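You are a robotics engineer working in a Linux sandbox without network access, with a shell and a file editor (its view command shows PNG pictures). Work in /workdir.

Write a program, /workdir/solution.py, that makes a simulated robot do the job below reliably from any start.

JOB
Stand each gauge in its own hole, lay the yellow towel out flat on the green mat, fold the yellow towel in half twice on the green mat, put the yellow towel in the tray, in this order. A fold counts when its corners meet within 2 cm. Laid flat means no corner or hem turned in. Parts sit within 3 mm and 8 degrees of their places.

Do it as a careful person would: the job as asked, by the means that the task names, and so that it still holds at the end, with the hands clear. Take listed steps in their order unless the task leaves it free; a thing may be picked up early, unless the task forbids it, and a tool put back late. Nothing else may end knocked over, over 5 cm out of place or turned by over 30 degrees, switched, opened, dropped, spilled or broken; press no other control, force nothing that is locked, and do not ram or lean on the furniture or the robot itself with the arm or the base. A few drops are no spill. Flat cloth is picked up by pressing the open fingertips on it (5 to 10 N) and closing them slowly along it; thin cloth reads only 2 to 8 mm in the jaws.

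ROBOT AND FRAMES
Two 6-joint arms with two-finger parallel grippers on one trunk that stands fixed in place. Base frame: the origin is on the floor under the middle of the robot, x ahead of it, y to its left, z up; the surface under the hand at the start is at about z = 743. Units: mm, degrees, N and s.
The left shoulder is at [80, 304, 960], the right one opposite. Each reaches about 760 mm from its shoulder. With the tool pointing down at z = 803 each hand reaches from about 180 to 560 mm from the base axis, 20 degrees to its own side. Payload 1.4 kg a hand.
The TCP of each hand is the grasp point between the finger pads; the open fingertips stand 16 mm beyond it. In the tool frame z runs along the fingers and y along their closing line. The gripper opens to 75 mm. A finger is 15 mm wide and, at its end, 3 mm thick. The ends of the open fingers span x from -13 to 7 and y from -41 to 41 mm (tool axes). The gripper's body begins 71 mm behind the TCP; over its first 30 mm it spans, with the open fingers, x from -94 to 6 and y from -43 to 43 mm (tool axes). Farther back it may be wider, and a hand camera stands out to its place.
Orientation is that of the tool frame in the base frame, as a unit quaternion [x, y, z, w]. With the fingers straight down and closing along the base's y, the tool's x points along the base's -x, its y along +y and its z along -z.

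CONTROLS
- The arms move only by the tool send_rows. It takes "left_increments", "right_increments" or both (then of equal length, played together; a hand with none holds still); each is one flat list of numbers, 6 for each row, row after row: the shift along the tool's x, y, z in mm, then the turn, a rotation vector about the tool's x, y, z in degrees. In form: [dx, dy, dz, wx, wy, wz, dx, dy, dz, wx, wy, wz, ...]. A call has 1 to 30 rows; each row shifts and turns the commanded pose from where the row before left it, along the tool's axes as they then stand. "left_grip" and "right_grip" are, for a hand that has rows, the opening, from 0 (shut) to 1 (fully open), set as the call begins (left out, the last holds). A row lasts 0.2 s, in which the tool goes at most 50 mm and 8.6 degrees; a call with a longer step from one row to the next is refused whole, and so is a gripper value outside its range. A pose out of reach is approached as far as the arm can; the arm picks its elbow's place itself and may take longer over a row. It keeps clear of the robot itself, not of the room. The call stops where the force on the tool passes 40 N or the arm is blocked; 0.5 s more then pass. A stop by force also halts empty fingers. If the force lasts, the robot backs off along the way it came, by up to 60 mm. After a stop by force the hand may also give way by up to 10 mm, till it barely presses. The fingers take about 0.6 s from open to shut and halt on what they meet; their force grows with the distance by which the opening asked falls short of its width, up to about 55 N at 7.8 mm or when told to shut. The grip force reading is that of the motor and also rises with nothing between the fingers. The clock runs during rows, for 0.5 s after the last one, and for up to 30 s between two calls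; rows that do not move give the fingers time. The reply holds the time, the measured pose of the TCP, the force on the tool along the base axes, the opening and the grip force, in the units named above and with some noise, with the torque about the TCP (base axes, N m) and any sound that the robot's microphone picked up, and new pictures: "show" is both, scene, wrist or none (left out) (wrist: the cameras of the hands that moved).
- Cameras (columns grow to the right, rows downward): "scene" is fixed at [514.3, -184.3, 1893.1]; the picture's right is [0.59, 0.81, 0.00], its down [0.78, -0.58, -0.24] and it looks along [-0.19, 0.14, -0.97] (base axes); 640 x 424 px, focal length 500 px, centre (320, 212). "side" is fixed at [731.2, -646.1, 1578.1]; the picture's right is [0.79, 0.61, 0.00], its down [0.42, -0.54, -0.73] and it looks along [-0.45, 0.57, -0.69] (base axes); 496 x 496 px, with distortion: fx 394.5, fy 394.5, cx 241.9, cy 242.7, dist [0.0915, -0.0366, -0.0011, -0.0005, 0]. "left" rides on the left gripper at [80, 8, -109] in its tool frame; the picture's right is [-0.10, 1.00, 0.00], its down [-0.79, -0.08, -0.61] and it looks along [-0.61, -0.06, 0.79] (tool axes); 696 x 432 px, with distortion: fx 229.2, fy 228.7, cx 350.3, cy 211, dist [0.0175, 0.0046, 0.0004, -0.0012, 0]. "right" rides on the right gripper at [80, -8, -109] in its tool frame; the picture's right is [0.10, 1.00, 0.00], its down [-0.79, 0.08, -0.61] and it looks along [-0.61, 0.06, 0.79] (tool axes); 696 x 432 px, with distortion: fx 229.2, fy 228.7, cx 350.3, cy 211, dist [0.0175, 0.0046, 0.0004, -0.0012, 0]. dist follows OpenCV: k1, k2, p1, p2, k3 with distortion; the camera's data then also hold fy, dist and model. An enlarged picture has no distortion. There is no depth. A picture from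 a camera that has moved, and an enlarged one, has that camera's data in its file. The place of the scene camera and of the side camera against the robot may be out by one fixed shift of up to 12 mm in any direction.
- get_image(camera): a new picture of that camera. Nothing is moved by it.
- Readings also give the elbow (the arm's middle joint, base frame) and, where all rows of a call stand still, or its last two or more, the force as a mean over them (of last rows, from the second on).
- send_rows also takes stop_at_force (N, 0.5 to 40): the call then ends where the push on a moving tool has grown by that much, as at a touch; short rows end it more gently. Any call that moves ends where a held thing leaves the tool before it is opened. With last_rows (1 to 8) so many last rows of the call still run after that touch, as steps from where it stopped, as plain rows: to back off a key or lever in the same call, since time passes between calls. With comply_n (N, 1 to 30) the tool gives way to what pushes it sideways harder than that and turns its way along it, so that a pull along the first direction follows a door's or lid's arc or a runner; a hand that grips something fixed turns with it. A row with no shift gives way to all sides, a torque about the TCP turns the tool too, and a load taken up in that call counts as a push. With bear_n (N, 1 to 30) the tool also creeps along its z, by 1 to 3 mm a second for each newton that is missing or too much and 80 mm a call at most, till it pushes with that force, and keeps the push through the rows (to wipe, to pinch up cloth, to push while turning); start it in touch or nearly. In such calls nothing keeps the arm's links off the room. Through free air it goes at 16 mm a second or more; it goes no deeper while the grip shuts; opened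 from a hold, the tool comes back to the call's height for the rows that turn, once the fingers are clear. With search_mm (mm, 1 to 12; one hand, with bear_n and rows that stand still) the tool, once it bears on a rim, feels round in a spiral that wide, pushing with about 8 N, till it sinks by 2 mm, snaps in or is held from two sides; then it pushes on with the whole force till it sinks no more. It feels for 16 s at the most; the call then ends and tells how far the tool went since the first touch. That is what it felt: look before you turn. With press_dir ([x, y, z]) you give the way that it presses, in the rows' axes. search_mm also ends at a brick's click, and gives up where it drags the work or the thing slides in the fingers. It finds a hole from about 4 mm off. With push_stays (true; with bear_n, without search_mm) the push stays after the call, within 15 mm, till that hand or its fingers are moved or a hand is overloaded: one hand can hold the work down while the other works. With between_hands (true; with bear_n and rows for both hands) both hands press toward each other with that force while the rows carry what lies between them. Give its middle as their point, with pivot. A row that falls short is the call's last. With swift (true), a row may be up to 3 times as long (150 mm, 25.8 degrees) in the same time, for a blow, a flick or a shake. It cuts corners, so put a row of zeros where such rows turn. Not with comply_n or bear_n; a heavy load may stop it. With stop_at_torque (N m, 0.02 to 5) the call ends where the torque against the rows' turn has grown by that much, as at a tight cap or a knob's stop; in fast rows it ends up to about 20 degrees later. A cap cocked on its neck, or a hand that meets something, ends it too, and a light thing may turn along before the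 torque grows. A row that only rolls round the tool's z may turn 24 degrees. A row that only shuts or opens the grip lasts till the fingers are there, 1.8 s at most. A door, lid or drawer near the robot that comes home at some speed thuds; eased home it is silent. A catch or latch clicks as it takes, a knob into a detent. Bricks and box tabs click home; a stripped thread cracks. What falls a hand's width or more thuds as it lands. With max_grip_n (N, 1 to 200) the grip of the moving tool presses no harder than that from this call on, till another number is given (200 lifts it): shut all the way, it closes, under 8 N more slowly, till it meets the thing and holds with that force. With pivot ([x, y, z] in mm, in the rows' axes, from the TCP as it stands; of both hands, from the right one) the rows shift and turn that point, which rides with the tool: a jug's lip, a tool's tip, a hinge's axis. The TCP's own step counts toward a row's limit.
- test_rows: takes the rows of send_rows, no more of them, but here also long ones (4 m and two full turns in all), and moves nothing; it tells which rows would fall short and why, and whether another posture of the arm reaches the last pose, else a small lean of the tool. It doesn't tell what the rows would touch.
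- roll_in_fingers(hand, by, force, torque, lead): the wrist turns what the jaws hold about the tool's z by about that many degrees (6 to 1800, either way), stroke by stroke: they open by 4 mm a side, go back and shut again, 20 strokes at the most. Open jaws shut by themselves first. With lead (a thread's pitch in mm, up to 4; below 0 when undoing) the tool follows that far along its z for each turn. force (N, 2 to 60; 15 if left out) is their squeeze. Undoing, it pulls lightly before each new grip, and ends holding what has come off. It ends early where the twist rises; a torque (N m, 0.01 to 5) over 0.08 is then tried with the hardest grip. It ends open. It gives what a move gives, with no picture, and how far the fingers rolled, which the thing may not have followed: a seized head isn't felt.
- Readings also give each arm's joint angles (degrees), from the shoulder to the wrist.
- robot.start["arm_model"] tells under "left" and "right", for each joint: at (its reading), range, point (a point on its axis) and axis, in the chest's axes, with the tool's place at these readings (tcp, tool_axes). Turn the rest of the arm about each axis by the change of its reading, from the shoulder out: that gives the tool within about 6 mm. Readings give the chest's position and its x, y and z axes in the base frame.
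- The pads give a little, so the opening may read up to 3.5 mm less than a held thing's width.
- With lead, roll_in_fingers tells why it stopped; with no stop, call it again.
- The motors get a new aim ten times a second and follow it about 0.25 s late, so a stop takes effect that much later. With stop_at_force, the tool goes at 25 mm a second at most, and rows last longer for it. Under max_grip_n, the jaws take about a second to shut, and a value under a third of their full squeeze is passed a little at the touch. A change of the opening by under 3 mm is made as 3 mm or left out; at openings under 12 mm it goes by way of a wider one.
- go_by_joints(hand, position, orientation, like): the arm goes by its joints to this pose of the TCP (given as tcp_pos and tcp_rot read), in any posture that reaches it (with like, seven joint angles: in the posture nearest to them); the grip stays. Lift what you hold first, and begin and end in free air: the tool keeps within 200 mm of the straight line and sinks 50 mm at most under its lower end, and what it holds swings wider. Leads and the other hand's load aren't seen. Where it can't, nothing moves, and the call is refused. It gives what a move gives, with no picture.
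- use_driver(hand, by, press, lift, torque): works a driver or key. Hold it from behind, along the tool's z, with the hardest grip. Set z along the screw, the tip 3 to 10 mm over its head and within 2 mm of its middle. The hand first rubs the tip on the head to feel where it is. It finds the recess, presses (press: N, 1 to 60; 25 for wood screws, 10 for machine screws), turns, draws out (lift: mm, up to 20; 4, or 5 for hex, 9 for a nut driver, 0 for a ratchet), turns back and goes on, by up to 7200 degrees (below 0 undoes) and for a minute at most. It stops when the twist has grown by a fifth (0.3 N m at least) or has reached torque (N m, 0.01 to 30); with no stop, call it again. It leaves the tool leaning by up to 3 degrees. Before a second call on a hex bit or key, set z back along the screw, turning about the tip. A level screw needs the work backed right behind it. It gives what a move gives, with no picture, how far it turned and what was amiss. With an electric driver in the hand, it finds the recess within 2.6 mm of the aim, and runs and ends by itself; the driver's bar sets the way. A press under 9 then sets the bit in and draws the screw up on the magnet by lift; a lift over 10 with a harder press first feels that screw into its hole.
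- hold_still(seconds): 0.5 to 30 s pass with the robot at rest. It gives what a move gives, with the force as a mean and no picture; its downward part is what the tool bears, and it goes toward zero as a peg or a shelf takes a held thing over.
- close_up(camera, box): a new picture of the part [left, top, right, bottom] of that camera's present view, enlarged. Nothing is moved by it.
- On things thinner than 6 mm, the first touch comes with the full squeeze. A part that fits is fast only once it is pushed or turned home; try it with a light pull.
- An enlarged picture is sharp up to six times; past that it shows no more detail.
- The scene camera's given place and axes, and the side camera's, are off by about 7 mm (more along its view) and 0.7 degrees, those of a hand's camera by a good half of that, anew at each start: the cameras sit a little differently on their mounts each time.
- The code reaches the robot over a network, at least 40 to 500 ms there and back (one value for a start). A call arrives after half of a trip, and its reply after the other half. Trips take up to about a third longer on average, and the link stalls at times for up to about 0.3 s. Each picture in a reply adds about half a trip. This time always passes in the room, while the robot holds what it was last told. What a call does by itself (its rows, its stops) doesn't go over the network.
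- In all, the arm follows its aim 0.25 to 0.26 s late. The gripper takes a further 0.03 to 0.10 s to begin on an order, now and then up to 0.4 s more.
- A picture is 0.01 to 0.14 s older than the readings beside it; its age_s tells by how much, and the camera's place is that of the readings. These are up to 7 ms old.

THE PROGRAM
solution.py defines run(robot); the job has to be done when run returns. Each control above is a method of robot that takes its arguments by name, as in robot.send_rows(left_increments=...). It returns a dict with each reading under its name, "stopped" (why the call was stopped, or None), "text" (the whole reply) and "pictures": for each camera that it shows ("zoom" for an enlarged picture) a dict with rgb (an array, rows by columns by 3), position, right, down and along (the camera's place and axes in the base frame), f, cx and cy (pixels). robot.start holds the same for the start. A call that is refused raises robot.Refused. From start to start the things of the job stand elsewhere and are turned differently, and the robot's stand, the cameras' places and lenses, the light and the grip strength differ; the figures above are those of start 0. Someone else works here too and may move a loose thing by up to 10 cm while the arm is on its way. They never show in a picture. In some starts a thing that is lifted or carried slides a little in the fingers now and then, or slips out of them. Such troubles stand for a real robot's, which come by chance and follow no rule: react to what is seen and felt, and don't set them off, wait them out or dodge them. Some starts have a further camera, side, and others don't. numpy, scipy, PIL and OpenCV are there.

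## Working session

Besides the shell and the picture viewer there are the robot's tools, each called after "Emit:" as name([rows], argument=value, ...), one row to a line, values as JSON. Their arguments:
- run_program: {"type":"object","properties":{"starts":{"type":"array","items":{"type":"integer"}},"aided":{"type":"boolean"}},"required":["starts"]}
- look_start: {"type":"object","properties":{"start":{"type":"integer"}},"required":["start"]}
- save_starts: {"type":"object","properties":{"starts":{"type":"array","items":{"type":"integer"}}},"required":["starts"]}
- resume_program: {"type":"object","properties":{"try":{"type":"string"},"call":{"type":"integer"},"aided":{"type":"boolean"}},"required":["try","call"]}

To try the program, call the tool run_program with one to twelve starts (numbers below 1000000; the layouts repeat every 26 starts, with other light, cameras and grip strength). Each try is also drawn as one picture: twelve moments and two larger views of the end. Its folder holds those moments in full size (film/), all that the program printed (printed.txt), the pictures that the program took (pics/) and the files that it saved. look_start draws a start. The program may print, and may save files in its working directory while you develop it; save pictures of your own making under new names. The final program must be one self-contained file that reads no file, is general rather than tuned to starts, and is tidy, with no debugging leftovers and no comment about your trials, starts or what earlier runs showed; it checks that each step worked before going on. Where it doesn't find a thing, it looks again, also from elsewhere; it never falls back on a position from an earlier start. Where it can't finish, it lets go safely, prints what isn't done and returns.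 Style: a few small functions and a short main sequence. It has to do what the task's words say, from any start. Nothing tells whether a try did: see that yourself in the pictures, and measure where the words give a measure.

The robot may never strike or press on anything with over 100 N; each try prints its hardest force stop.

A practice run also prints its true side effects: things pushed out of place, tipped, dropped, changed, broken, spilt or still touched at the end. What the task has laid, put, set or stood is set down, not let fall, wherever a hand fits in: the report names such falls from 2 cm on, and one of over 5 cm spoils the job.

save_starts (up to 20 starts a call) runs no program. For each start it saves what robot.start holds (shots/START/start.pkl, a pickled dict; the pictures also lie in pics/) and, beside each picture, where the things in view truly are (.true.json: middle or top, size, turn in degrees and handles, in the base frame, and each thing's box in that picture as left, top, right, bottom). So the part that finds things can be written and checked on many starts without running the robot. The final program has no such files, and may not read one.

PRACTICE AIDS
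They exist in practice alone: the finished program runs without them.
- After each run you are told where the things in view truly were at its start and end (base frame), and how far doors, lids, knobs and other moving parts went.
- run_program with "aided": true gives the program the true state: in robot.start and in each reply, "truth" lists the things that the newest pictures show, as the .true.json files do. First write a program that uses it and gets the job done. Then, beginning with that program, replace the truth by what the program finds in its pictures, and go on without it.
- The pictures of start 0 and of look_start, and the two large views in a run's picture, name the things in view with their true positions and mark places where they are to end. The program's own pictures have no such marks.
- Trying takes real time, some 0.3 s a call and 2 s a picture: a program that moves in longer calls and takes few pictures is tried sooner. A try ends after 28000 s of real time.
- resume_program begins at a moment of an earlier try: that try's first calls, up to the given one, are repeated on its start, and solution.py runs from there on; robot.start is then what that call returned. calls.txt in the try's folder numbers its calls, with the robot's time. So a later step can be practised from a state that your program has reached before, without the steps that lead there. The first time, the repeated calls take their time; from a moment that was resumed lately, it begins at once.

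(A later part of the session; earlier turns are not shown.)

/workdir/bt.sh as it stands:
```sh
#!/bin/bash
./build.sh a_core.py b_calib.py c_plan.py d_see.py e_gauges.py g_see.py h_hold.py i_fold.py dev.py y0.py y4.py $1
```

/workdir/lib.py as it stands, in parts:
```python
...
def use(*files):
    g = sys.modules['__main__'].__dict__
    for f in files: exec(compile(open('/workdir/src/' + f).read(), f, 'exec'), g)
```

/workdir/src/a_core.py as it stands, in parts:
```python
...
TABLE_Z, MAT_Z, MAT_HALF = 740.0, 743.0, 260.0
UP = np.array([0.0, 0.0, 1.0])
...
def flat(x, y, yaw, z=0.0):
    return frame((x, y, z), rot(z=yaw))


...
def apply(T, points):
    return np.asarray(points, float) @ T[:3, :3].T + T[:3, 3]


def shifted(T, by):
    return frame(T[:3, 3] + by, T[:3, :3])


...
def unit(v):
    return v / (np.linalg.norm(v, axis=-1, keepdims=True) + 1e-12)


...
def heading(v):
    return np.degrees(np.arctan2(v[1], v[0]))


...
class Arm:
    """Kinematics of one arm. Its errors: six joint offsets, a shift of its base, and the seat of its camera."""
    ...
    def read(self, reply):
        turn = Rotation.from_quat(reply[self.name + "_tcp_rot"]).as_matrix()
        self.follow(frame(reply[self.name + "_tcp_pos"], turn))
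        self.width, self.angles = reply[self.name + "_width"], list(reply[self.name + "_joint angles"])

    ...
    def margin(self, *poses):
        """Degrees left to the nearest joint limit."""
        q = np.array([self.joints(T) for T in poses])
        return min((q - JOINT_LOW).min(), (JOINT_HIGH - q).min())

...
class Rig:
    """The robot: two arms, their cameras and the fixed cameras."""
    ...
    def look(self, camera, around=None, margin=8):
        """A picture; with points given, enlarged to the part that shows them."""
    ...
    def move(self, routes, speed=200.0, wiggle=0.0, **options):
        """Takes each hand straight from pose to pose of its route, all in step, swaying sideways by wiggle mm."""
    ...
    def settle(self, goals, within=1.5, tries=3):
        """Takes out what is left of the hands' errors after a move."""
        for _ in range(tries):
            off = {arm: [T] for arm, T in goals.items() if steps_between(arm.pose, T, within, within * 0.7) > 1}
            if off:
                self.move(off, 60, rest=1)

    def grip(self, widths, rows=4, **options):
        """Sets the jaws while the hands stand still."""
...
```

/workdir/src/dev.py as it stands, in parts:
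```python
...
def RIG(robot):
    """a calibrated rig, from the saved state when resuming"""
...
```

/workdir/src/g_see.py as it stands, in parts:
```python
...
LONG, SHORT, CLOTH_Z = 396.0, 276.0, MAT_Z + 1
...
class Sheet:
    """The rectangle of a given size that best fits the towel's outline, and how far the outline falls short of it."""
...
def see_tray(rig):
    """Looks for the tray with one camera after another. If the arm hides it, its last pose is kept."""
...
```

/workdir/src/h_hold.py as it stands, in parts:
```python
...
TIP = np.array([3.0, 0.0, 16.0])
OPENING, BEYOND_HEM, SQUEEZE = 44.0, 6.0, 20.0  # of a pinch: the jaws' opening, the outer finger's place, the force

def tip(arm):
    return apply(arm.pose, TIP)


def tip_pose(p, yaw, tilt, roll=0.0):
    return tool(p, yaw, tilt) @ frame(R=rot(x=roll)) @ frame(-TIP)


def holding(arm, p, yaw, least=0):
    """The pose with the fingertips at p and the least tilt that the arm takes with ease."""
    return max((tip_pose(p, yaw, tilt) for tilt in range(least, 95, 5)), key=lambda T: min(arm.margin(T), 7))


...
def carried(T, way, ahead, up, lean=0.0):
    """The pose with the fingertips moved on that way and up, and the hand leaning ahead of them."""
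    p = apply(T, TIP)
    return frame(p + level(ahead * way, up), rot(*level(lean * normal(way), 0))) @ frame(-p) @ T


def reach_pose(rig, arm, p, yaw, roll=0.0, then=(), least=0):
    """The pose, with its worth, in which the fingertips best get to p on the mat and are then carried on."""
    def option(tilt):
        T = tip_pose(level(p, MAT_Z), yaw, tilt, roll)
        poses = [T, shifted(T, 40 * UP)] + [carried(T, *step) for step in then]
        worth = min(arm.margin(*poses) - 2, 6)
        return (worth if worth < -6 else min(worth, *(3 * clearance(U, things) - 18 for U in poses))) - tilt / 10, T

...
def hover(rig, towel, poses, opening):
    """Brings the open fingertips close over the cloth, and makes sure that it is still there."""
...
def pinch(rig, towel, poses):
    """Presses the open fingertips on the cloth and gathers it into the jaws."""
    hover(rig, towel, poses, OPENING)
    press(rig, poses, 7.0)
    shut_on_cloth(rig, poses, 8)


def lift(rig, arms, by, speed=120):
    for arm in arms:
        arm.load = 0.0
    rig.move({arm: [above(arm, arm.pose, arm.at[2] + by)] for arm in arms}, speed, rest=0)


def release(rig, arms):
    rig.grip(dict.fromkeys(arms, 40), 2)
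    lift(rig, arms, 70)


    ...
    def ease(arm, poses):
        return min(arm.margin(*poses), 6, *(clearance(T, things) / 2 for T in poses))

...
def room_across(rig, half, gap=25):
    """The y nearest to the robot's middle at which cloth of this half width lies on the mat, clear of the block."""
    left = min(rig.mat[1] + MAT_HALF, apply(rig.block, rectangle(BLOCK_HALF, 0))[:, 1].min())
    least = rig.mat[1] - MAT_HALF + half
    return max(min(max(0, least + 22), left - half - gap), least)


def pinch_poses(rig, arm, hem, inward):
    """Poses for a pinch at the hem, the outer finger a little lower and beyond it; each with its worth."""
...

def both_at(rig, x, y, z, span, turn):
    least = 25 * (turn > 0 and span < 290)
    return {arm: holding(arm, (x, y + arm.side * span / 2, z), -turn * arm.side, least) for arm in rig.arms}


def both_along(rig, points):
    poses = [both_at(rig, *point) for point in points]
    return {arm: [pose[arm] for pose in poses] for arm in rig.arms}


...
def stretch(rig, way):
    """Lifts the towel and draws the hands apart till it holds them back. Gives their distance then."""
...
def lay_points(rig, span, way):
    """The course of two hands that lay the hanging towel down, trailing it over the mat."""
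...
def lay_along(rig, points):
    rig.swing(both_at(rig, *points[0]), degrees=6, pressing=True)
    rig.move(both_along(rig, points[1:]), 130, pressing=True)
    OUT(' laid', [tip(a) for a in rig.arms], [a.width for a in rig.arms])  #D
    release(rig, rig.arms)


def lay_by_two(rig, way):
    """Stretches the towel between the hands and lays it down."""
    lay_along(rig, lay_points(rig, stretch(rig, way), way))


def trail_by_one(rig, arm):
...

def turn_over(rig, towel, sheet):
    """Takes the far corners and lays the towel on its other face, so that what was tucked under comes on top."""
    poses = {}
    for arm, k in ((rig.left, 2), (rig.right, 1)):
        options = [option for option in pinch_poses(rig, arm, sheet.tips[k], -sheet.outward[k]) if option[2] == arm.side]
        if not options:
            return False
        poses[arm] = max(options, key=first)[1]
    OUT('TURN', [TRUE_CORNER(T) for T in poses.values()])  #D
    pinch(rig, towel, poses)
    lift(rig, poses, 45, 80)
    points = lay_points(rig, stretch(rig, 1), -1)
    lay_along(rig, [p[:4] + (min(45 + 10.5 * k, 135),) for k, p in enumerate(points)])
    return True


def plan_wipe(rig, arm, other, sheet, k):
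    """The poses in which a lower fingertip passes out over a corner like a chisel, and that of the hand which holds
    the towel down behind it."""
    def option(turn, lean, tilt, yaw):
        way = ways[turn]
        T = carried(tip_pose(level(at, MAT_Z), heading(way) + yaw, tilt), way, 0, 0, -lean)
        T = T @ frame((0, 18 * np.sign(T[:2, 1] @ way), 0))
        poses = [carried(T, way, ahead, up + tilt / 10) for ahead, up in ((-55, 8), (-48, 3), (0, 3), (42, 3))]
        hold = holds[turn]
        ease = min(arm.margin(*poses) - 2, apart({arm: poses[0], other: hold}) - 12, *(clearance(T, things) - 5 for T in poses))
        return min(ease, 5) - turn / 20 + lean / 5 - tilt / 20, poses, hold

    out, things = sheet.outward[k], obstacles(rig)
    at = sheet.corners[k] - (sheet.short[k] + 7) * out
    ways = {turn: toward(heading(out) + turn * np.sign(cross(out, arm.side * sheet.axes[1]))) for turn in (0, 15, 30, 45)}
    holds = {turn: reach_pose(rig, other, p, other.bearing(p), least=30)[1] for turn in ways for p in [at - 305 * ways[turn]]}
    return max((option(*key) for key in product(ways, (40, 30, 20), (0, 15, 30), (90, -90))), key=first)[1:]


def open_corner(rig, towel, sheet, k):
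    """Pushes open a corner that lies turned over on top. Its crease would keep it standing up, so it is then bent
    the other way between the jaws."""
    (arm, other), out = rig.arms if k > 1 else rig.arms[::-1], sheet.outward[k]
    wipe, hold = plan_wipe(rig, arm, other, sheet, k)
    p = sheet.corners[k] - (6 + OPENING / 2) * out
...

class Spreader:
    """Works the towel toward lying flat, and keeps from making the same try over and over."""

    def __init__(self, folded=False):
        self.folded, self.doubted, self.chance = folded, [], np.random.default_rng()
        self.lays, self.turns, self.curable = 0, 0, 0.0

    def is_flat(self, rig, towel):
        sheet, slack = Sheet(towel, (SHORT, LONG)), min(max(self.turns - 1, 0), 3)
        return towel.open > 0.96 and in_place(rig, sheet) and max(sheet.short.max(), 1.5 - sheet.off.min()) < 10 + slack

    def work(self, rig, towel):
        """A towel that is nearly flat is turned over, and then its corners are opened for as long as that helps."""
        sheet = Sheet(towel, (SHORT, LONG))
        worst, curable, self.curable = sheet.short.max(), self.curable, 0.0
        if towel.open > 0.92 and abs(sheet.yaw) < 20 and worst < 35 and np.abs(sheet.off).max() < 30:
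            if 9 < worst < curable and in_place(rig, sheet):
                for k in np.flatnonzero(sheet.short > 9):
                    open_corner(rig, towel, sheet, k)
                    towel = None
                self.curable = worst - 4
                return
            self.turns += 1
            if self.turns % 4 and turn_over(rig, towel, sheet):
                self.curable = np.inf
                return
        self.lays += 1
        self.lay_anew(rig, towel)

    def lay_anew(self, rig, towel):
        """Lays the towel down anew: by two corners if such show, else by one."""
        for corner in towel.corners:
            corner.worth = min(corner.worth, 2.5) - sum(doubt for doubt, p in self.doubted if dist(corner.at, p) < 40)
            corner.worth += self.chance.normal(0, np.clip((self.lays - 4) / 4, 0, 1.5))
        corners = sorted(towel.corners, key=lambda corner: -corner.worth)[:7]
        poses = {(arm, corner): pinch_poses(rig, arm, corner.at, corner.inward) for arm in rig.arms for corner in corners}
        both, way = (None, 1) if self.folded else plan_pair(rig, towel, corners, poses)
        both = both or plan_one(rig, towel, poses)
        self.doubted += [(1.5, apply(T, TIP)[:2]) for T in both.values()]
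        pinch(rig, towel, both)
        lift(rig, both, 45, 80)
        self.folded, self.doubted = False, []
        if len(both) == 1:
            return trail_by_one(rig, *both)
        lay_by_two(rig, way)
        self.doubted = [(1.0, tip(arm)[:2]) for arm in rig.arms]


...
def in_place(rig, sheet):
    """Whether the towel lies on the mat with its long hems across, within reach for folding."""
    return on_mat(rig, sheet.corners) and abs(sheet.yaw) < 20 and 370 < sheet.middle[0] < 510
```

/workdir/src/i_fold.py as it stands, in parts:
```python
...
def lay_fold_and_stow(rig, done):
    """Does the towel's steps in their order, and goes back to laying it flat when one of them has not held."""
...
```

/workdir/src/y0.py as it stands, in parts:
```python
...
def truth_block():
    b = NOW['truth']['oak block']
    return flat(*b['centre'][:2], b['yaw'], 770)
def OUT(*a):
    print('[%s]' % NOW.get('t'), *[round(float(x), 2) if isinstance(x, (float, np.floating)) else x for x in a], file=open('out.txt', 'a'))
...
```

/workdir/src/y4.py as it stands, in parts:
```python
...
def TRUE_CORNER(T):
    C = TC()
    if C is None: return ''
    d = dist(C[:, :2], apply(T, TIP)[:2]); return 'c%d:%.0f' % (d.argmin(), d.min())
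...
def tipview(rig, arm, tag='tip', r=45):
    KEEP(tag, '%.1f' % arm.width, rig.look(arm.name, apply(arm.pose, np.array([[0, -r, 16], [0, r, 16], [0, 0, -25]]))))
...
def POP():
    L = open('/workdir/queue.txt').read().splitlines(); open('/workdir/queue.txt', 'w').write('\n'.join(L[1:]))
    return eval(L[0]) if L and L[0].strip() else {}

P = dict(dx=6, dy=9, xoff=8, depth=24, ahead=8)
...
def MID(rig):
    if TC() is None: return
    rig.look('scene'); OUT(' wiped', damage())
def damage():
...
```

```bash
cd /workdir; for k in 24 25 26 27 28 30; do echo "#### z$k"; cut -c1-190 src/z$k.py | head -60; done | grep -v '^\s*$' | head -230
```

```text
#### z24
P = dict(over=35, gap=36, lean=50, side=66, depth=28, low=10, do='rf')
def leaning(p, way, up, lean, opening=None):
    T = carried(tip_pose(level(p, MAT_Z), heading(way) - 90, 0), way, 0, up, -lean)
    return T if opening is None else T @ frame((0, opening / 2 + 3, 0))
def M(tag, rig):
    rig.look('scene'); C = TC()
    if 'm' not in P: P['m'] = np.argsort(-C[:, 1])[:2]
    m = C[P['m']].mean(0)
    OUT(tag, 'max', int(dist(C[:, None], C).max()), (C - m * (1, 1, 0) - (0, 0, 744)).astype(int).tolist(), m[:2].astype(int), rig.right.width)
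def rehang(rig, towel):
    sheet = Sheet(towel, (SHORT / 2, LONG)); way = -sheet.axes[0]; opening = 32; spots = {}; tray = see_tray(rig)
    for arm in rig.arms:
        out = arm.side * sheet.axes[1]
        p = sheet.middle + (towel.reach(sheet.middle + 45 * way, out) - 18) * out
        spots[arm] = p + (towel.reach(p, way) - (opening / 2 - 8)) * way
    hang, span = SHORT / 2 - (opening - 8), dist(*spots.values())
    poses = {}
    for arm, p in spots.items():
        worth, poses[arm] = max((reach_pose(rig, arm, p, heading(way) + turn, -3 * np.sign(turn), then=[(way, 0, 150, LEAN)]) for turn in (90, -90)), key=first)
    pinch(rig, towel, poses, opening)
    x = max(350, tray[0, 3] - TRAY_HALF[0] + 50) - tray[0, 3]
    course = drape(hang, 0, 45); routes = {}
    for arm, T in poses.items():
        p = apply(tray, (x, TRAY_HALF[1] - P['over'] + 18 + (span + 3) * (arm is rig.left), 0))
        U = frame(level(p[:2], MAT_Z), rot(z=heading(tray[:, 0]) - sheet.yaw)) @ frame(-apply(T, TIP)) @ T
        rim = (TRAY_RIM - MAT_Z, 6) if arm is rig.right else (0, 0)
        routes[arm] = [carried(T, way, 0, 15), carried(T, way, 0, SHORT / 2 + 20, LEAN)] + [shifted(carried(U, -tray[:2, 0], *step), (k > 3) * (rim[0] * UP + rim[1] * tray[:3, 1]) + 10 * UP 
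    OUT(' margins', [arm.margin(*r) for arm, r in routes.items()], span)
    rig.move({arm: route[:3] for arm, route in routes.items()}, 80, rest=4)
    OUT(' w', [a.width for a in poses])
    rig.move({arm: route[3:] for arm, route in routes.items()}, 70)
    stroke_off(rig, poses, -tray[:2, 0], opening / 2 + 12)
def flap2(arm, corner, depth):
    def route(lean, roll):
        course = ((-300, 150, -0.5), (-208, 150, 0), (-165, 125, 0.4), (-100, 55, 0.75), (-depth - 30, 25, 1), (-depth, P['low'], 1))
        R = [corner @ frame((-P['side'], ahead, MAT_Z + height), rot(y=-max(share, 0) * roll) @ rot(x=-share * lean)) @ tip_pose((0, 0, 0), 0, 0) for ahead, height, share in course]
        return R + [R[-1] @ frame((0, -8, 0)), R[-1] @ frame((0, -8, -depth - 15)), shifted(R[-1] @ frame((0, -8, -depth - 15)), (0, -20, 50))]
    leans = sorted(product(range(10, 60, 5), (0, 15, 30)), key=lambda angles: angles[1] / 3 - angles[0])
    best = max(leans, key=lambda angles: min(arm.margin(*route(*angles)[3:-1]), 1)); OUT(' lean', best)
    return route(*best)
def fold2(rig, towel):
    arm, sheet = rig.right, Sheet(towel, (SHORT / 2, LONG)); tray = see_tray(rig); out, way = sheet.axes; w = tray[:2, 1]
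    wall = crossing((sheet.middle, way), (apply(tray, (0, TRAY_HALF[1], 0))[:2], tray[:2, 0]))
    wall = wall + (towel.reach(wall + 40 * way, out) - P['side']) * out
    depth = LONG - towel.reach(wall, way) - 8
    side_look(rig, wall, 20, 90)
    route = [leaning(wall - d * w, w, up, P['lean'], P['gap']) for d, up in ((62, 10), (58, 5), (12, 5), (14, 18))]
    OUT('SCOOP', 'seen', towel.reach(wall, -way), 'depth', depth, arm.margin(*route), min(clearance(T, obstacles(rig)) for T in route))
    hover(rig, None, {arm: route[0]}, P['gap'])
    rig.move({arm: route[:2]}, 40, rest=1); rig.move({arm: route[2:]}, 40); tipview(rig, arm, 'hang', 60)
    rig.grip({arm: 0}, 6, max_grip_n=SQUEEZE); tipview(rig, arm, 'hang', 60); M(' clamped', rig); OUT('  tip', tip(arm) - level(wall, TRAY_RIM))
    corner = flat(*(wall + P['side'] * out + (rig.mat[1] + 5 - wall[1]) / way[1] * way), sheet.yaw)
    rig.move({arm: [shifted(arm.pose, 15 * UP)] + flap2(arm, corner, depth)[:2]}, 100)
    route = flap2(arm, see_corner(rig, arm, corner), depth)
    rig.move({arm: route[2:6]}, 70); M(' laid', rig); side_look(rig, tip(arm)[:2], 20, 80)
    rig.move({arm: route[6:7]}, 60, grips={arm: 16}, rest=3)
    rig.move({arm: route[7:]}, 60, rest=0)
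def main(robot):
    q = POP(); P.update(q); OUT(q); rig = RIG(robot); rig.block = truth_block(); rig.tray = None
#### z25
P = dict(yaw=17, drag=60, over=35, gap=60, lean=45, side=66, depth=28, low=10, do='rf')
def leaning(p, way, up, lean, opening=None, tilt=0):
    T = carried(tip_pose(level(p, MAT_Z), heading(way) - 90, tilt), way, 0, up, -lean)
    return T if opening is None else T @ frame((0, opening / 2 + 3, 0))
def M(tag, rig):
    rig.look('scene'); C = TC()
    if 'm' not in P: P['m'] = np.argsort(-C[:, 1])[:2]
    m = C[P['m']].mean(0)
    OUT(tag, 'max', int(dist(C[:, None], C).max()), (C - m * (1, 1, 0) - (0, 0, 744)).astype(int).tolist(), m[:2].astype(int), rig.right.width)
def fold1(rig, towel):
    sheet, tray = Sheet(towel, (SHORT, LONG)), see_tray(rig); way = -sheet.axes[0]
    ends = {arm: arm.side * sheet.axes[1] for arm in rig.arms}
    spots = {arm: sheet.middle + (towel.reach(sheet.middle, out) - 18) * out for arm, out in ends.items()}
    hang, span = SHORT / 2 - OPENING / 2, dist(*spots.values())
    course = [(0, 15, 0), (0, SHORT / 2 + 10, LEAN)] + drape(hang, sheet.middle[0] - 345, 45)
    poses = {}
    for arm, p in spots.items():
        worth, poses[arm] = max((reach_pose(rig, arm, p, heading(way) + turn, then=[(way, *step) for step in course[1:]]) for turn in (90, -90)), key=first)
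    pinch(rig, towel, poses)
    routes = {arm: [carried(shifted(T, level(2 * ends[arm], 0)), way, *step) for step in course] for arm, T in poses.items()}
    rig.move({arm: route[:3] for arm, route in routes.items()}, 80, rest=4)
    rig.move({arm: route[3:] for arm, route in routes.items()}, 70, rest=5); rig.look('scene'); OUT(' on mat', MEET())
    yaw = heading(tray[:, 0]) + P['yaw']; u, v = toward(yaw), toward(yaw + 90)
    x = max(280, rig.mat[0] - MAT_HALF + 25) + span * np.sin(np.radians(yaw)) + 50 - tray[0, 3]
    hold = apply(tray, (x, TRAY_HALF[1], 0))[:2] - (P['over'] - 18) * v - (hang - SHORT / 4) * u
    course = drape(hang, 0, P['drag'])
    course = course[:-1] + [(-30, 36, LEAN)] + course[-1:]
    for arm, T in poses.items():
        U = frame(level(hold + (span + 2) * (arm is rig.left) * v, MAT_Z), rot(z=yaw - sheet.yaw)) @ frame(-apply(T, TIP)) @ T
        least = TRAY_RIM - MAT_Z + 9 if arm is rig.right else 0
        routes[arm] = [carried(routes[arm][-1], way, -40, hang + 30)] + [carried(U, -u, ahead, max(up, least), LEAN) for ahead, up, _ in course]
    OUT(' margins', [int(arm.margin(*r)) for arm, r in routes.items()], span)
    rig.move({arm: route[:2] for arm, route in routes.items()}, 80, rest=4)
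    OUT(' w', [a.width for a in poses])
    if P.get('film'):
        for k in range(2, len(course) + 1):
            for t in ((1,) if k in (2, 3) else (0.5, 1)):
                rig.move({arm: [blend(route[k - 1], route[k], t)] for arm, route in routes.items()}, 70, rest=1)
                side_look(rig, apply(tray, (x + 70, TRAY_HALF[1], 0))[:2], 70, 75); C = TC(); OUT('  step', k, t, C[np.argsort(C[:, 1])[:2]].astype(int).tolist(), tip(rig.right).astype(int))
    else: rig.move({arm: route[2:] for arm, route in routes.items()}, 70)
    stroke_off(rig, poses, -u, OPENING / 2 + 20)
def flap2(arm, corner, depth, tilt):
    def route(lean, roll):
        course = ((-300, 150, -0.5), (-208, 150, 0), (-165, 125, 0.4), (-100, 55, 0.75), (-depth - 30, 25, 1), (-depth, P['low'], 1))
        R = [corner @ frame((-P['side'], ahead, MAT_Z + height), rot(y=-max(share, 0) * roll) @ rot(x=-share * lean)) @ tip_pose((0, 0, 0), 0, tilt) for ahead, height, share in course]
        return R + [R[-1] @ frame((0, -8, 0)), R[-1] @ frame((0, -8, -depth - 15)), shifted(R[-1] @ frame((0, -8, -depth - 15)), (0, -20, 50))]
    leans = sorted(product(range(10, 60, 5), (0, 15, 30)), key=lambda angles: angles[1] / 3 - angles[0])
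    best = max(leans, key=lambda angles: min(arm.margin(*route(*angles)[3:-1]), 1)); OUT(' lean', best)
    return route(*best)
def fold2(rig, towel):
    arm, sheet = rig.right, Sheet(towel, (SHORT / 2, LONG)); tray = see_tray(rig); out, way = sheet.axes; w = way
    wall = crossing((sheet.middle, way), (apply(tray, (0, TRAY_HALF[1], 0))[:2], tray[:2, 0]))
    wall = crossing((wall + (towel.reach(wall + 60 * way, out) - P['side']) * out, way), (apply(tray, (0, TRAY_HALF[1], 0))[:2], tray[:2, 0]))
    depth = LONG - towel.reach(wall, way) - 18
    side_look(rig, wall, 20, 90)
    routes = {tilt: [leaning(wall - d * w, w, up, P['lean'], P['gap'], tilt) for d, up in ((70, 24), (62, 10), (30, 10), (19, 17))] for tilt in range(0, 50, 5)}
    tilt = max(routes, key=lambda tilt: min(arm.margin(*routes[tilt]), 6)); route = routes[tilt]; OUT(' tilt', tilt)
    if arm.margin(*route) < 0: raise Failed('reach')
    OUT('SCOOP', 'seen', towel.reach(wall, -way), 'depth', depth, arm.margin(*route), min(clearance(T, obstacles(rig)) for T in route))
#### z26
P = dict(opening=70, lean=45, out=1.0, high=1.0, film=1)
def M(tag, rig):
    rig.look('scene'); C = TC()
    if 'm' not in P: P['m'] = np.argsort(-C[:, 1])[:2]
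    m = C[P['m']].mean(0)
    OUT(tag, 'max', int(dist(C[:, None], C).max()), (C - m * (1, 1, 0) - (0, 0, 744)).astype(int).tolist(), m[:2].astype(int), rig.right.width)
def folds(rig, towel):
    sheet = Sheet(towel, (SHORT, LONG)); way = -sheet.axes[0]; O = P['opening']
    ends = {arm: arm.side * sheet.axes[1] for arm in rig.arms}
    spots = {arm: sheet.middle + (towel.reach(sheet.middle, out) - 18) * out for arm, out in ends.items()}
    hang, span = SHORT / 2 - O / 2, dist(*spots.values())
    course = [(0, 15, 0), (0, SHORT / 2 + 10, LEAN)] + drape(hang, sheet.middle[0] - 365, 45)
    poses = {}
    for arm, p in spots.items():
        worth, poses[arm] = reach_pose(rig, arm, p, heading(way) + 90, then=[(way, *step) for step in course[1:]]); OUT(arm.name, worth)
    pinch(rig, towel, poses, O)
    shift = (0, rig.mat[1] - MAT_HALF + 25 - spots[rig.right][1], 0)
    routes = {arm: [shifted(carried(shifted(T, level(2 * ends[arm], 0)), way, *step), np.multiply(shift, k > 1)) for k, step in enumerate(course)] for arm, T in poses.items()}
    rig.move({arm: route[:3] for arm, route in routes.items()}, 80, rest=4)
    rig.move({arm: route[3:] for arm, route in routes.items()}, 70, rest=5); rig.look('scene'); OUT(' on mat', MEET())
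    stroke_off(rig, [rig.left], way, O / 2 + 20); rig.swing({rig.left: parked(rig.left)}); M('before', rig)
    arm = rig.right; S = flat(*apply(routes[arm][-1], TIP)[:2], sheet.yaw, MAT_Z); o, h, L = P['out'], P['high'], P['lean']
    path = [(10, 7, 60, 20, 40), (20, 82, 125, 60, L), (25, 180, 150, 90, L), (40, 272, 125, 130, L), (40, 327, 70, 165, L), (15, 354, 30, 180, L), (0, 360, 14, 180, L)]
    route = [S @ frame((o * x, y * span / 360, 14 + (z - 14) * h), rot(y=-lean) @ rot(z=spin)) @ tip_pose((0, 0, 0), -90, 0) for x, y, z, spin, lean in path]
    OUT(' margins', [int(arm.margin(T)) for T in route], [int(clearance(T, obstacles(rig))) for T in route])
    for T in route if P['film'] else [None]:
        rig.move({arm: [T] if P['film'] else route}, 70, rest=1)
        side_look(rig, tip(arm)[:2] + (30, 0), 100, 110); M('  step', rig)
    stroke_off(rig, [arm], way, O / 2 + 20)
def main(robot):
    q = POP(); P.update(q); OUT(q); rig = RIG(robot); rig.block = truth_block(); rig.tray = None
    see_tray(rig)
    folds(rig, see_towel(rig))
    see_towel(rig); M('END', rig)
#### z27
def damage():
    C = TC(); ideal = np.array([(-135, -195), (135, -195), (135, 195), (-135, 195)], float)
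    best = None
    for s in (1, -1):
        I = ideal * (s, 1)
        f = least_squares(lambda x: (apply(flat(*x), level(I, 0))[:, :2] - C[:, :2]).ravel(), np.r_[C[:, :2].mean(0), heading(C[3] - C[0] + C[2] - C[1]) - 90], loss='soft_l1', f_scale=2)
        if best is None or f.cost < best.cost: best = f
    return np.linalg.norm(best.fun.reshape(4, 2), axis=1).astype(int), (C[:, 2] - 744).astype(int)
def main(robot):
    q = POP(); P.update(q); OUT(q)
    rig = RIG(robot); rig.block = truth_block(); rig.tray = None
    see_tray(rig)
    towel = see_towel(rig); OUT('start', damage())
    for k, inset in enumerate(P['insets']):
        sheet = Sheet(towel, (SHORT, LONG)); F = flat(*sheet.middle, sheet.yaw); s = (1, -1)[k % 2] * P.get('first', 1)
        poses = {arm: reach_pose(rig, arm, apply(F, (s * (SHORT / 2 - 17), arm.side * (LONG / 2 - inset), 0))[:2], sheet.yaw)[1] for arm in rig.arms}
        try:
            pinch(rig, None, poses)
            w = [a.width for a in rig.arms]
            for a in rig.arms: tipview(rig, a, 'hang', 60)
            out = {arm: level(arm.side * sheet.axes[1], 0) for arm in rig.arms}
            back = {arm: shifted(T, -20 * out[arm]) for arm, T in poses.items()}
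            rig.move({arm: [shifted(T, 40 * UP)] for arm, T in poses.items()}, 60, pressing=True)
            press(rig, poses, 5.0)
            rig.grip(dict.fromkeys(poses, OPENING + 4), 3)
            rig.move({arm: [shifted(T, 8 * out[arm] - 2 * UP)] for arm, T in poses.items()}, 40, pressing=True)
            lift(rig, rig.arms, 60)
        except Failed as e:
            OUT('TROUBLE', e); w = None; release(rig, rig.arms)
        towel = see_towel(rig); OUT('RESULT', inset, s, w, damage())
#### z28
def damage():
    C = TC(); ideal = np.array([(-135, -195), (135, -195), (135, 195), (-135, 195)], float)
    best = None
    for s in (1, -1):
        I = ideal * (s, 1)
        f = least_squares(lambda x: (apply(flat(*x), level(I, 0))[:, :2] - C[:, :2]).ravel(), np.r_[C[:, :2].mean(0), heading(C[3] - C[0] + C[2] - C[1]) - 90], loss='soft_l1', f_scale=2)
        if best is None or f.cost < best.cost: best = f
    return np.linalg.norm(best.fun.reshape(4, 2), axis=1).astype(int), (C[:, 2] - 744).astype(int)
def main(robot):
    q = POP(); P.update(q); OUT(q)
    rig = RIG(robot); rig.block = truth_block(); rig.tray = None
    see_tray(rig)
    towel = see_towel(rig); OUT('start', damage())
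    for s, inset, how in P['lays']:
        sheet = Sheet(towel, (SHORT, LONG)); F = flat(*sheet.middle, sheet.yaw)
        spots = {arm: apply(F, (s * (SHORT / 2 - 17), arm.side * (LONG / 2 - inset), 0))[:2] for arm in rig.arms}
        poses = {arm: reach_pose(rig, arm, p, sheet.yaw)[1] for arm, p in spots.items()}
        try:
            pinch(rig, None, poses)
            w = [a.width for a in rig.arms], [TRUE_CORNER(T) for T in poses.values()]
            lift(rig, rig.arms, 45, 80)
            span = LONG - 2 * inset - 42 + 30
            rig.swing(both_at(rig, 400, 0, 1000, span, 0), degrees=6, pressing=True)
            got = dist(tip(rig.left), tip(rig.right))
            rig.look('scene'); side_look(rig, np.array([400, 0]), 280, 170)
            hang, near, way = SHORT - 17, 300, s
            start, end = (near - 25, near + hang) if way > 0 else (near + hang + 55, near + 17)
            y = room_across(rig, LONG / 2 + 15)
            points = [(start, y, MAT_Z + hang + 35, span, 0)] + [(start + t * (end - start), y, MAT_Z + max((1 - 1.08 * t) * hang + 15, 10), span, 0) for t in np.linspace(0.1, 1, 10)]
            rig.swing(both_at(rig, *points[0]), degrees=6, pressing=True)
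            rig.move(both_along(rig, points[1:]), 130, pressing=True)
            for a in rig.arms: tipview(rig, a, 'hang', 70)
            if how == 'reverse':
                poses = both_at(rig, end, y, MAT_Z, span, 0)
                press(rig, poses, 4.0)
                rig.grip(dict.fromkeys(poses, OPENING), 3)
                rig.move({arm: [shifted(T, (0, 14 * arm.side, -2))] for arm, T in poses.items()}, 40, pressing=True)
                lift(rig, rig.arms, 60)
            else:
                release(rig, rig.arms)
        except Failed as e:
            OUT('TROUBLE', e); w = None; release(rig, rig.arms)
        towel = see_towel(rig); OUT('RESULT', inset, s, how, w, span, got, damage())
```

```bash
cd /workdir; for s in 7 10; do grep -n "held back\|STOPPED" runs/124_start$s/printed.txt | cut -c1-160; grep -B4 "held back" runs/124_start$s/out.txt | cut -c1-220; done; grep -h STOPPED runs/124_start*/printed.txt | cut -c1-200; python3 - <<'E'
import glob,re,numpy as np
R=[]
for f in glob.glob('runs/12[34]_*/out.txt')+glob.glob('runs/114_*/out.txt'):
    for l in open(f):
        g=re.search(r'short \[(.*?)\] blunt \[(.*?)\] off (\S+) (\S+) true in \[(.*?)\] z \[(.*?)\]',l)
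        if g:
            s,b,i,z=[list(map(int,g.group(k).split())) for k in (1,2,5,6)]
            R+=[(k,s[k],b[k],i[k],z[k]) for k in range(4)]
R=np.array(R)
for k in range(4):
    for name,m in (('good',(R[:,3]<8)&(R[:,4]<6)),('raised',(R[:,3]<15)&(R[:,4]>=8)),('down',(R[:,3]>9)&(R[:,3]<16)&(R[:,4]<3))):
        r=R[m&(R[:,0]==k)]
        if len(r): print(k,name,len(r),'short',np.percentile(r[:,1],[10,50,90]),'blunt',np.percentile(r[:,2],[10,50,90]))
E
```

```text
2:[108 225s] held back dict_values([np.float64(1.462645174663379), np.float64(21.424982315152736)])
3:[292 608s] STOPPED stopped in row 1 (right hand): the held thing left the tool; the commanded pose is now the measured one
4:[363 752s] held back dict_values([np.float64(0.7899108448592358), np.float64(24.990839080266873)])
[92 186s] PAIR 3.79 ['c0:9', 'c3:16'] 1 corners [('c3:3', 1.3), ('c2:2', -1.9), ('c0:14', -10.7)]
[100 205s]  shut [44.0, 43.7] [2.0, 2.7]
[104 213s]  LAY 341.16 249.0 1 8.0
[106 222s]  laid [array([558.5, 177.2, 752.3]), array([ 561.1, -160.4,  758. ])] [2.0, 2.5]
[108 225s] TROUBLE an arm was held back
--
[346 712s] PAIR 10.82 ['c1:11', 'c2:12'] 1 corners [('c1:8', 1.7), ('c2:7', -0.2), ('c3:24', -3.6), ('c0:2', -3.7), ('c3:30', -5.4)]
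[355 732s]  shut [2.1, 5.0] [2.1, 5.0]
[359 740s]  LAY 370.93 247.93 1 22.88
[361 749s]  laid [array([569.5, 204. , 755.9]), array([ 560. , -160.1,  757.6])] [2.0, 2.0]
[363 752s] TROUBLE an arm was held back
2:[98 214s] held back dict_values([np.float64(24.295265952037884), np.float64(0.848065731330145)])
3:[148 314s] STOPPED stopped in row 1 (right hand): the held thing left the tool; the commanded pose is now the measured one
4:[197 403s] STOPPED stopped in row 13 (right hand): the arm was blocked; the commanded pose is now the measured one
5:[325 689s] held back dict_values([np.float64(25.763592698139377), np.float64(0.8325779384482672)])
[82 174s] PAIR 4.56 ['c2:13', 'c1:15'] 1 corners [('c2:8', 0.6), ('c3:13', -3.7), ('c0:43', -3.8), ('c1:29', -5.9), ('c0:31', -7.2), ('c0:8', -9.1), ('c1:4', -9.9)]
[90 194s]  shut [43.9, 43.9] [2.0, 2.6]
[94 202s]  LAY 351.27 249.0 1 -66.88
[96 211s]  laid [array([534.7, 104.3, 757.8]), array([ 532.8, -239.8,  755.7])] [1.9, 2.6]
[98 214s] TROUBLE an arm was held back
--
[309 650s] PAIR 5.27 ['c2:19', 'c1:15'] 1 corners [('c2:8', -0.2), ('c3:35', -3.4), ('c1:5', -3.9), ('c0:26', -4.9)]
[317 669s]  shut [43.7, 44.2] [2.6, 2.6]
[321 677s]  LAY 346.73 249.0 1 -64.61
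[323 686s]  laid [array([532.1, 104.1, 751.4]), array([ 535.3, -234.9,  758.9])] [2.6, 2.5]
[325 689s] TROUBLE an arm was held back
[142 286s] STOPPED stopped in row 5 (right hand): the held thing left the tool; the commanded pose is now the measured one
[159 321s] STOPPED stopped in row 5 (right hand): the held thing left the tool; the commanded pose is now the measured one
[148 314s] STOPPED stopped in row 1 (right hand): the held thing left the tool; the commanded pose is now the measured one
[197 403s] STOPPED stopped in row 13 (right hand): the arm was blocked; the commanded pose is now the measured one
[145 323s] STOPPED stopped in row 2 (right hand): the held thing left the tool; the commanded pose is now the measured one
[154 306s] STOPPED stopped in row 2 (right hand): the held thing left the tool; the commanded pose is now the measured one
[333 642s] STOPPED stopped in row 1 (left hand): the held thing left the tool; the commanded pose is now the measured one
[74 145s] STOPPED stopped in row 4 (left hand): the held thing left the tool; the commanded pose is now the measured one
[58 126s] STOPPED stopped in row 5 (right hand): the held thing left the tool; the commanded pose is now the measured one
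[292 608s] STOPPED stopped in row 1 (right hand): the held thing left the tool; the commanded pose is now the measured one
[334 718s] STOPPED stopped in row 2 (left hand): the held thing left the tool; the commanded pose is now the measured one
0 good 88 short [0. 3. 6.] blunt [1. 3. 7.]
0 raised 35 short [0.  3.  9.6] blunt [ 2.  5. 11.]
0 down 3 short [ 8.6 11.  14.2] blunt [ 4.4 10.  13.2]
1 good 58 short [0.  3.5 6. ] blunt [1. 3. 7.]
1 raised 15 short [ 4.  7. 10.] blunt [3. 4. 8.]
1 down 29 short [ 8. 11. 13.] blunt [ 3.8 10.  15. ]
2 good 56 short [1.5 4.  6.5] blunt [1. 4. 6.]
2 raised 36 short [ 3.5  6.5 11.5] blunt [ 2.5  6.5 11.5]
2 down 6 short [ 8.  10.5 12.5] blunt [ 3.   6.5 16. ]
3 good 49 short [1. 4. 7.] blunt [1.8 4.  8. ]
3 raised 15 short [-3.4  4.  10. ] blunt [0.4 4.  8.2]
3 down 18 short [ 8.4 11.  13. ] blunt [ 4.  10.  15.3]
```

```bash
cd /workdir; grep -n -A12 "^def above\|^def parked" src/*.py | cut -d- -f2- | cut -c1-170 | head -40; cat lib.py; sed -n '/^10[5-8] /p' runs/124_start10/calls.txt | cut -c1-300; python3 - <<'E'
import pickle,numpy as np
np.set_printoptions(precision=1,suppress=True,linewidth=200)
M=pickle.load(open('runs/124_start10/moves.pkl','rb'))
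print(len(M))
E
```

```text
src/b_calib.py:130:def parked(arm):
131-    """A pose that leaves the table free to be seen."""
132-    return tool((170, arm.side * 540, 1000), arm.side * 65, 5)
-
src/e_gauges.py:175:def above(arm, T, z):
176-    """The pose over T at this height, drawn back as far as the arm's reach demands."""
177-    back = -np.r_[toward(arm.bearing(T[:3, 3])), 0]
178-    poses = [shifted(T, (z - T[2, 3]) * UP + by * back) for by in range(0, 30, 4)]
179-    return max(poses, key=lambda T: min(arm.margin(T), 8))
180-
181-
182-def off_table(T):
183-    """The pose drawn back along the fingers till their tips are clear of the table."""
184-    return T @ frame(max(MAT_Z - 1 - apply(T, TIP_CORNERS)[:, 2].min(), 0) / T[2, 2] * UP)
185-
186-
187-def room(arm, T, things):
import sys, glob, pickle, json
def use(*files):
    g = sys.modules['__main__'].__dict__
    for f in files: exec(compile(open('/workdir/src/' + f).read(), f, 'exec'), g)
105 230.1 s close_up
106 230.3 s close_up
107 234.1 s send_rows
108 236.2 s send_rows
139
```

```bash
cd /workdir; cp src/h_hold.py h_hold_ctx15.txt; python3 - <<'E'
s=open('src/h_hold.py').read()
a=s.index('def both_at('); b=s.index('def both_along(')
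s=s[:a]+'''def outward(arm):
    """The way in which this arm's near corner points when the towel lies flat."""
    return unit(np.array([-1.0, arm.side]))


def both_at(rig, x, y, z, span, turn, lean=0.0):
    least = 25 * (turn > 0 and span < 290)
    return {arm: holding(arm, (x, y + arm.side * span / 2, z), -turn * arm.side, least, lean) for arm in rig.arms}


'''+s[b:]
s=s.replace('''def holding(arm, p, yaw, least=0):
    """The pose with the fingertips at p and the least tilt that the arm takes with ease."""
    return max((tip_pose(p, yaw, tilt) for tilt in range(least, 95, 5)), key=lambda T: min(arm.margin(T), 7))
''','''def holding(arm, p, yaw, least=0, lean=0.0):
    """The pose with the fingertips at p and the least tilt that the arm takes with ease."""
    poses = [carried(tip_pose(p, yaw, tilt), outward(arm), 0, 0, lean) for tilt in range(least, 95, 5)]
    return max(poses, key=lambda T: min(arm.margin(T), 7))
''')
s=s.replace('''    OUT(' laid', [tip(a) for a in rig.arms], [a.width for a in rig.arms])  #D
    release(rig, rig.arms)
''','''    OUT(' laid', [tip(a) for a in rig.arms], [a.width for a in rig.arms])  #D
''')
s=s.replace('''    lay_along(rig, lay_points(rig, stretch(rig, way), way))
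''','''    lay_along(rig, lay_points(rig, stretch(rig, way), way))
    release(rig, rig.arms)
''')
a=s.index('def turn_over('); b=s.index('class Spreader')
s=s[:a]+'''def turn_over(rig, towel, sheet):
    """Takes the far corners and lays the towel on its other face, so that what was tucked under comes on top."""
    poses = {}
    for arm, k in ((rig.left, 2), (rig.right, 1)):
        hem = sheet.tips[k] + np.clip(sheet.short[k] - 4, 1, 6) * sheet.outward[k]
        options = [option for option in pinch_poses(rig, arm, hem, -sheet.outward[k]) if option[2] == arm.side]
        if not options:
            return False
        poses[arm] = max(options, key=first)[1]
    OUT('TURN', [TRUE_CORNER(T) for T in poses.values()], damage())  #D
    pinch(rig, towel, poses)
    lift(rig, poses, 45, 80)
    points = lay_points(rig, stretch(rig, 1), -1)
    lay_along(rig, [(x + 360 - points[-1][0], y, z, span, min(45 + 10 * k, 120), 0.3 * k ** 2)
                    for k, (x, y, z, span, _) in enumerate(points)])
    rig.grip(dict.fromkeys(rig.arms, 22), 1)
    rig.move({arm: [carried(arm.pose, outward(arm), 40, *step) for step in ((0, 0), (60, -15))] for arm in rig.arms},
             80, rest=0)
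    return True


def straighten(rig, towel, sheet, k):
    """Takes a corner that stands up by its very tip and folds it over and back, which undoes its crease."""
    arm, out = rig.left if k > 1 else rig.right, sheet.outward[k]
    high, far, end = (int(RNG.choice(v)) for v in ((2, 3, 4), (100, 135), (6, 13)))  #D
    course = (-15, 25), (-0.45 * far, 0.4 * far), (20 - far, 35), (-far, 5)
    p = sheet.corners[k] - (sheet.short[k] + 4) * out
    worth, T = max([reach_pose(rig, arm, p, heading(out) - 90 * way, 3.0 * way, [(out, *step) for step in course])
                    for way in (1, -1)], key=first)
    if worth < -6:
        return
    T = shifted(T, (high + 8 * np.hypot(*T[:2, 2])) * UP)
    OUT('STRAIGHTEN', k, (high, far, end), int(worth), 'tilt', int(np.degrees(np.arccos(-T[2, 2]))), int(np.degrees(T[:2, 2] @ out)), TRUE_CORNER(T), damage())  #D
    hover(rig, towel, {arm: T}, OPENING)
    rig.move({arm: [T]}, 40, rest=1)
    rig.settle({arm: T})
    if k == 2: tipview(rig, arm, 'hang', 50)  #D
    rig.grip({arm: 0}, 7, max_grip_n=SQUEEZE)
    OUT(' width', arm.width, tip(arm)[2] - MAT_Z)  #D
    rig.move({arm: [carried(T, out, *step) for step in course]}, 90, pressing=True, rest=1)
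    OUT(' over', arm.width, tip(arm)[2] - MAT_Z); rig.look('scene'); OUT('  ', damage())  #D
    rig.move({arm: [carried(T, out, *step) for step in course[-2::-1] + ((-1, end),)]}, 90, rest=1)
    release(rig, [arm])
    MID(rig)  #D


RNG = np.random.default_rng()  #D


'''+s[b:]
a=s.index('    def is_flat('); b=s.index('    def lay_anew(')
s=s[:a]+'''    def is_flat(self, rig, towel):
        sheet, slack = Sheet(towel, (SHORT, LONG)), min(max(self.turns - 1, 0), 2)
        worst = max(sheet.short.max(), 1.5 - sheet.off.min())
        return towel.open > 0.96 and in_place(rig, sheet) and worst < (6 if self.curable == np.inf else 9 + slack)

    def work(self, rig, towel):
        """A towel that is nearly flat is turned over, and then its corners are straightened for as long as that helps."""
        sheet = Sheet(towel, (SHORT, LONG))
        worst, curable, self.curable = sheet.short.max(), self.curable, 0.0
        if towel.open > 0.92 and abs(sheet.yaw) < 20 and worst < 35 and np.abs(sheet.off).max() < 30:
            if 6 < worst < curable and in_place(rig, sheet):
                for k in np.flatnonzero(sheet.short > (6 if curable == np.inf else 8)):
                    straighten(rig, towel, sheet, k)
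                    towel = None
                self.curable = worst - 3
                return
            self.turns += 1
            if self.turns % 4 and turn_over(rig, towel, sheet):
                self.curable = np.inf
                return
        self.lays += 1
        self.lay_anew(rig, towel)

'''+s[b:]
s=s.replace('44.0, 6.0, 20.0','44.0, 7.5, 20.0')
open('src/h_hold.py','w').write(s)
E
cat src/z8.py; cat > src/z8.py <<'E'

TOWEL_ROUNDS = 40
def main(robot):
    P['limit'] = 620; q = POP(); P.update(q); OUT(q)
    rig = RIG(robot); rig.block = truth_block(); rig.tray = None
    see_tray(rig)
    lay_fold_and_stow(rig, ['gauges'])
E
./bt.sh z8.py; cat queue.txt; cat > t90.py <<'E'
import lib,pickle,numpy as np
lib.use('a_core.py','b_calib.py','c_plan.py','d_see.py','e_gauges.py','g_see.py','h_hold.py','i_fold.py','dev.py','y0.py','y4.py')
def load(k):
    rig=pickle.load(open('state/%d.pkl'%k,'rb')); R=Rig.__new__(Rig)
    def arm(d): a=Arm.__new__(Arm); a.__dict__.update(d); return a
    R.__dict__.update(rig['rest']); R.left,R.right=R.arms=[arm(d) for d in rig['arms']]
    R.tray=flat(R.mat[0]-85,R.mat[1]-385,0); R.block=flat(R.mat[0],R.mat[1]+320,0,770); return R
if __name__=='__main__':
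  for s in (1,2,3,4,5,6):
    rig=load(s); y=room_across(rig,210); res=[]
    for k,sg in enumerate([(-1,-1),(1,-1),(1,1),(-1,1)]):
        out=unit(np.array(sg,float)); p=np.array([480,y])+np.multiply(sg,(138,198))-14*out
        arm=rig.left if k>1 else rig.right; far=135
        course=(-15,25),(-0.45*far,0.4*far),(20-far,35),(-far,5)
        w,T=max([reach_pose(rig,arm,p,heading(out)-90*way,3.0*way,[(out,*st) for st in course]) for way in (1,-1)],key=first)
        a,b=apply(T,TIP+(0,22,0)),apply(T,TIP-(0,22,0))
        if (a-b)[:2]@out<0: a,b=b,a
        res.append((int(w),int(np.degrees(np.arccos(-T[2,2]))),round(a[2]-b[2],1)))
    print(s,rig.mat[:2].astype(int),int(y),res)
E
python3 t90.py
```

```text
TOWEL_ROUNDS = 14
def main(robot):
    q = POP(); P.update(q); OUT(q)
    rig = RIG(robot); rig.block = truth_block(); rig.tray = None
    see_tray(rig)
    lay_fold_and_stow(rig, ['gauges'])
1 [505 -50] -25 [(6, 3, np.float64(-2.3)), (3, 25, np.float64(-2.1)), (-22, 20, np.float64(-2.2)), (6, 3, np.float64(-2.3))]
2 [ 455 -100] -75 [(6, 3, np.float64(-2.3)), (4, 20, np.float64(-2.2)), (-28, 20, np.float64(-2.2)), (6, 3, np.float64(-2.3))]
3 [556 -49] -24 [(6, 3, np.float64(-2.3)), (3, 25, np.float64(-2.1)), (-30, 20, np.float64(-2.2)), (6, 3, np.float64(-2.3))]
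4 [555 -51] -26 [(6, 3, np.float64(-2.3)), (3, 25, np.float64(-2.1)), (-12, 20, np.float64(-2.2)), (6, 3, np.float64(-2.3))]
5 [506 -50] -25 [(6, 3, np.float64(-2.3)), (3, 25, np.float64(-2.1)), (-27, 20, np.float64(-2.2)), (6, 3, np.float64(-2.3))]
6 [ 505 -101] -76 [(6, 3, np.float64(-2.3)), (4, 20, np.float64(-2.2)), (-25, 20, np.float64(-2.2)), (6, 3, np.float64(-2.3))]
```

```bash
cd /workdir; ls shots/1 shots/1/pics 2>/dev/null | head; cat > t91.py <<'E'
from t90 import *
import json,glob
exec(open('t90.py').read().split("if __name__")[0])
for s in range(1,25):
    rig=load(s)
    tr={t['name']:t for f in glob.glob('shots/%d/**/*.true.json'%s,recursive=True) for t in (lambda j: j if isinstance(j,list) else j.get('things',j))(json.load(open(f)))}
    b=tr['oak block']; rig.block=flat(*b['centre'][:2],b['yaw'],770); res=[]
    for gap in (25,45):
      y=room_across(rig,200,gap)
      for x in (440,490):
        k,sg=2,(1,1)
        out=unit(np.array(sg,float)); p=np.array([x,y])+np.multiply(sg,(138,198))-14*out
        arm=rig.left; far=135
        course=(-15,25),(-0.45*far,0.4*far),(20-far,35),(-far,5)
        w,T=max([reach_pose(rig,arm,p,heading(out)-90*way,3.0*way,[(out,*st) for st in course]) for way in (1,-1)],key=first)
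        res.append((int(w),int(np.degrees(np.arccos(-T[2,2])))))
    print(s,rig.mat[:2].astype(int),np.array(b['centre'][:2]).astype(int),int(b['yaw']),int(y),res)
E
python3 t91.py
```

```text
shots/1:
pics
start.pkl

shots/1/pics:
000_left.json
000_left.png
000_left.true.json
000_right.json
000_right.png
1 [505 -50] [567 305] -156 -35 [(4, 15), (-28, 20), (4, 15), (-31, 20)]
2 [ 455 -100] [581 369] -156 -85 [(4, 20), (3, 30), (4, 20), (3, 30)]
3 [556 -49] [616 358] 92 -34 [(4, 20), (3, 30), (4, 20), (3, 30)]
4 [555 -51] [679 353] 178 -36 [(5, 10), (3, 25), (5, 10), (3, 25)]
5 [506 -50] [611 345] 42 -35 [(4, 15), (-5, 45), (4, 20), (3, 30)]
6 [ 505 -101] [615 263] -90 -86 [(4, 15), (-5, 25), (4, 20), (1, 35)]
7 [557  50] [613 405] 13 12 [(5, 10), (3, 25), (5, 10), (3, 25)]
8 [505 -50] [532 297] -72 -40 [(5, 10), (-11, 20), (4, 15), (-21, 20)]
9 [507 -48] [623 356] 174 -33 [(4, 20), (3, 30), (4, 20), (2, 35)]
10 [ 457 -101] [438 243] 0 -86 [(-12, 20), (-14, 30), (-12, 20), (-15, 30)]
11 [508 -50] [524 312] -88 -35 [(-12, 20), (-28, 25), (-12, 20), (-31, 25)]
12 [ 556 -100] [630 251] 26 -85 [(-3, 15), (-23, 25), (4, 20), (2, 35)]
13 [556 -50] [553 317] 92 -35 [(4, 15), (-26, 20), (4, 15), (-28, 20)]
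14 [456 -50] [480 310] -90 -35 [(4, 15), (-11, 25), (0, 15), (-21, 25)]
15 [ 556 -100] [641 312] -149 -85 [(4, 15), (3, 30), (4, 20), (3, 30)]
16 [ 555 -100] [639 259] 136 -85 [(4, 20), (0, 30), (4, 20), (3, 30)]
17 [457   0] [550 379] 5 0 [(4, 15), (3, 25), (4, 15), (3, 25)]
18 [555 -49] [654 356] 4 -34 [(4, 15), (3, 30), (4, 15), (3, 30)]
19 [ 556 -149] [602 281] -19 -134 [(4, 20), (3, 30), (4, 20), (2, 35)]
20 [557 -49] [712 334] 16 -34 [(3, 25), (2, 35), (3, 25), (2, 35)]
21 [507 -50] [641 298] -139 -39 [(4, 15), (-14, 25), (4, 20), (-21, 25)]
22 [458 -50] [550 321] -159 -35 [(3, 15), (-20, 25), (-1, 15), (-22, 25)]
23 [ 556 -101] [568 266] 87 -86 [(4, 15), (-31, 20), (1, 20), (-18, 25)]
24 [506   0] [618 367] 105 0 [(4, 15), (3, 30), (4, 15), (3, 30)]
```

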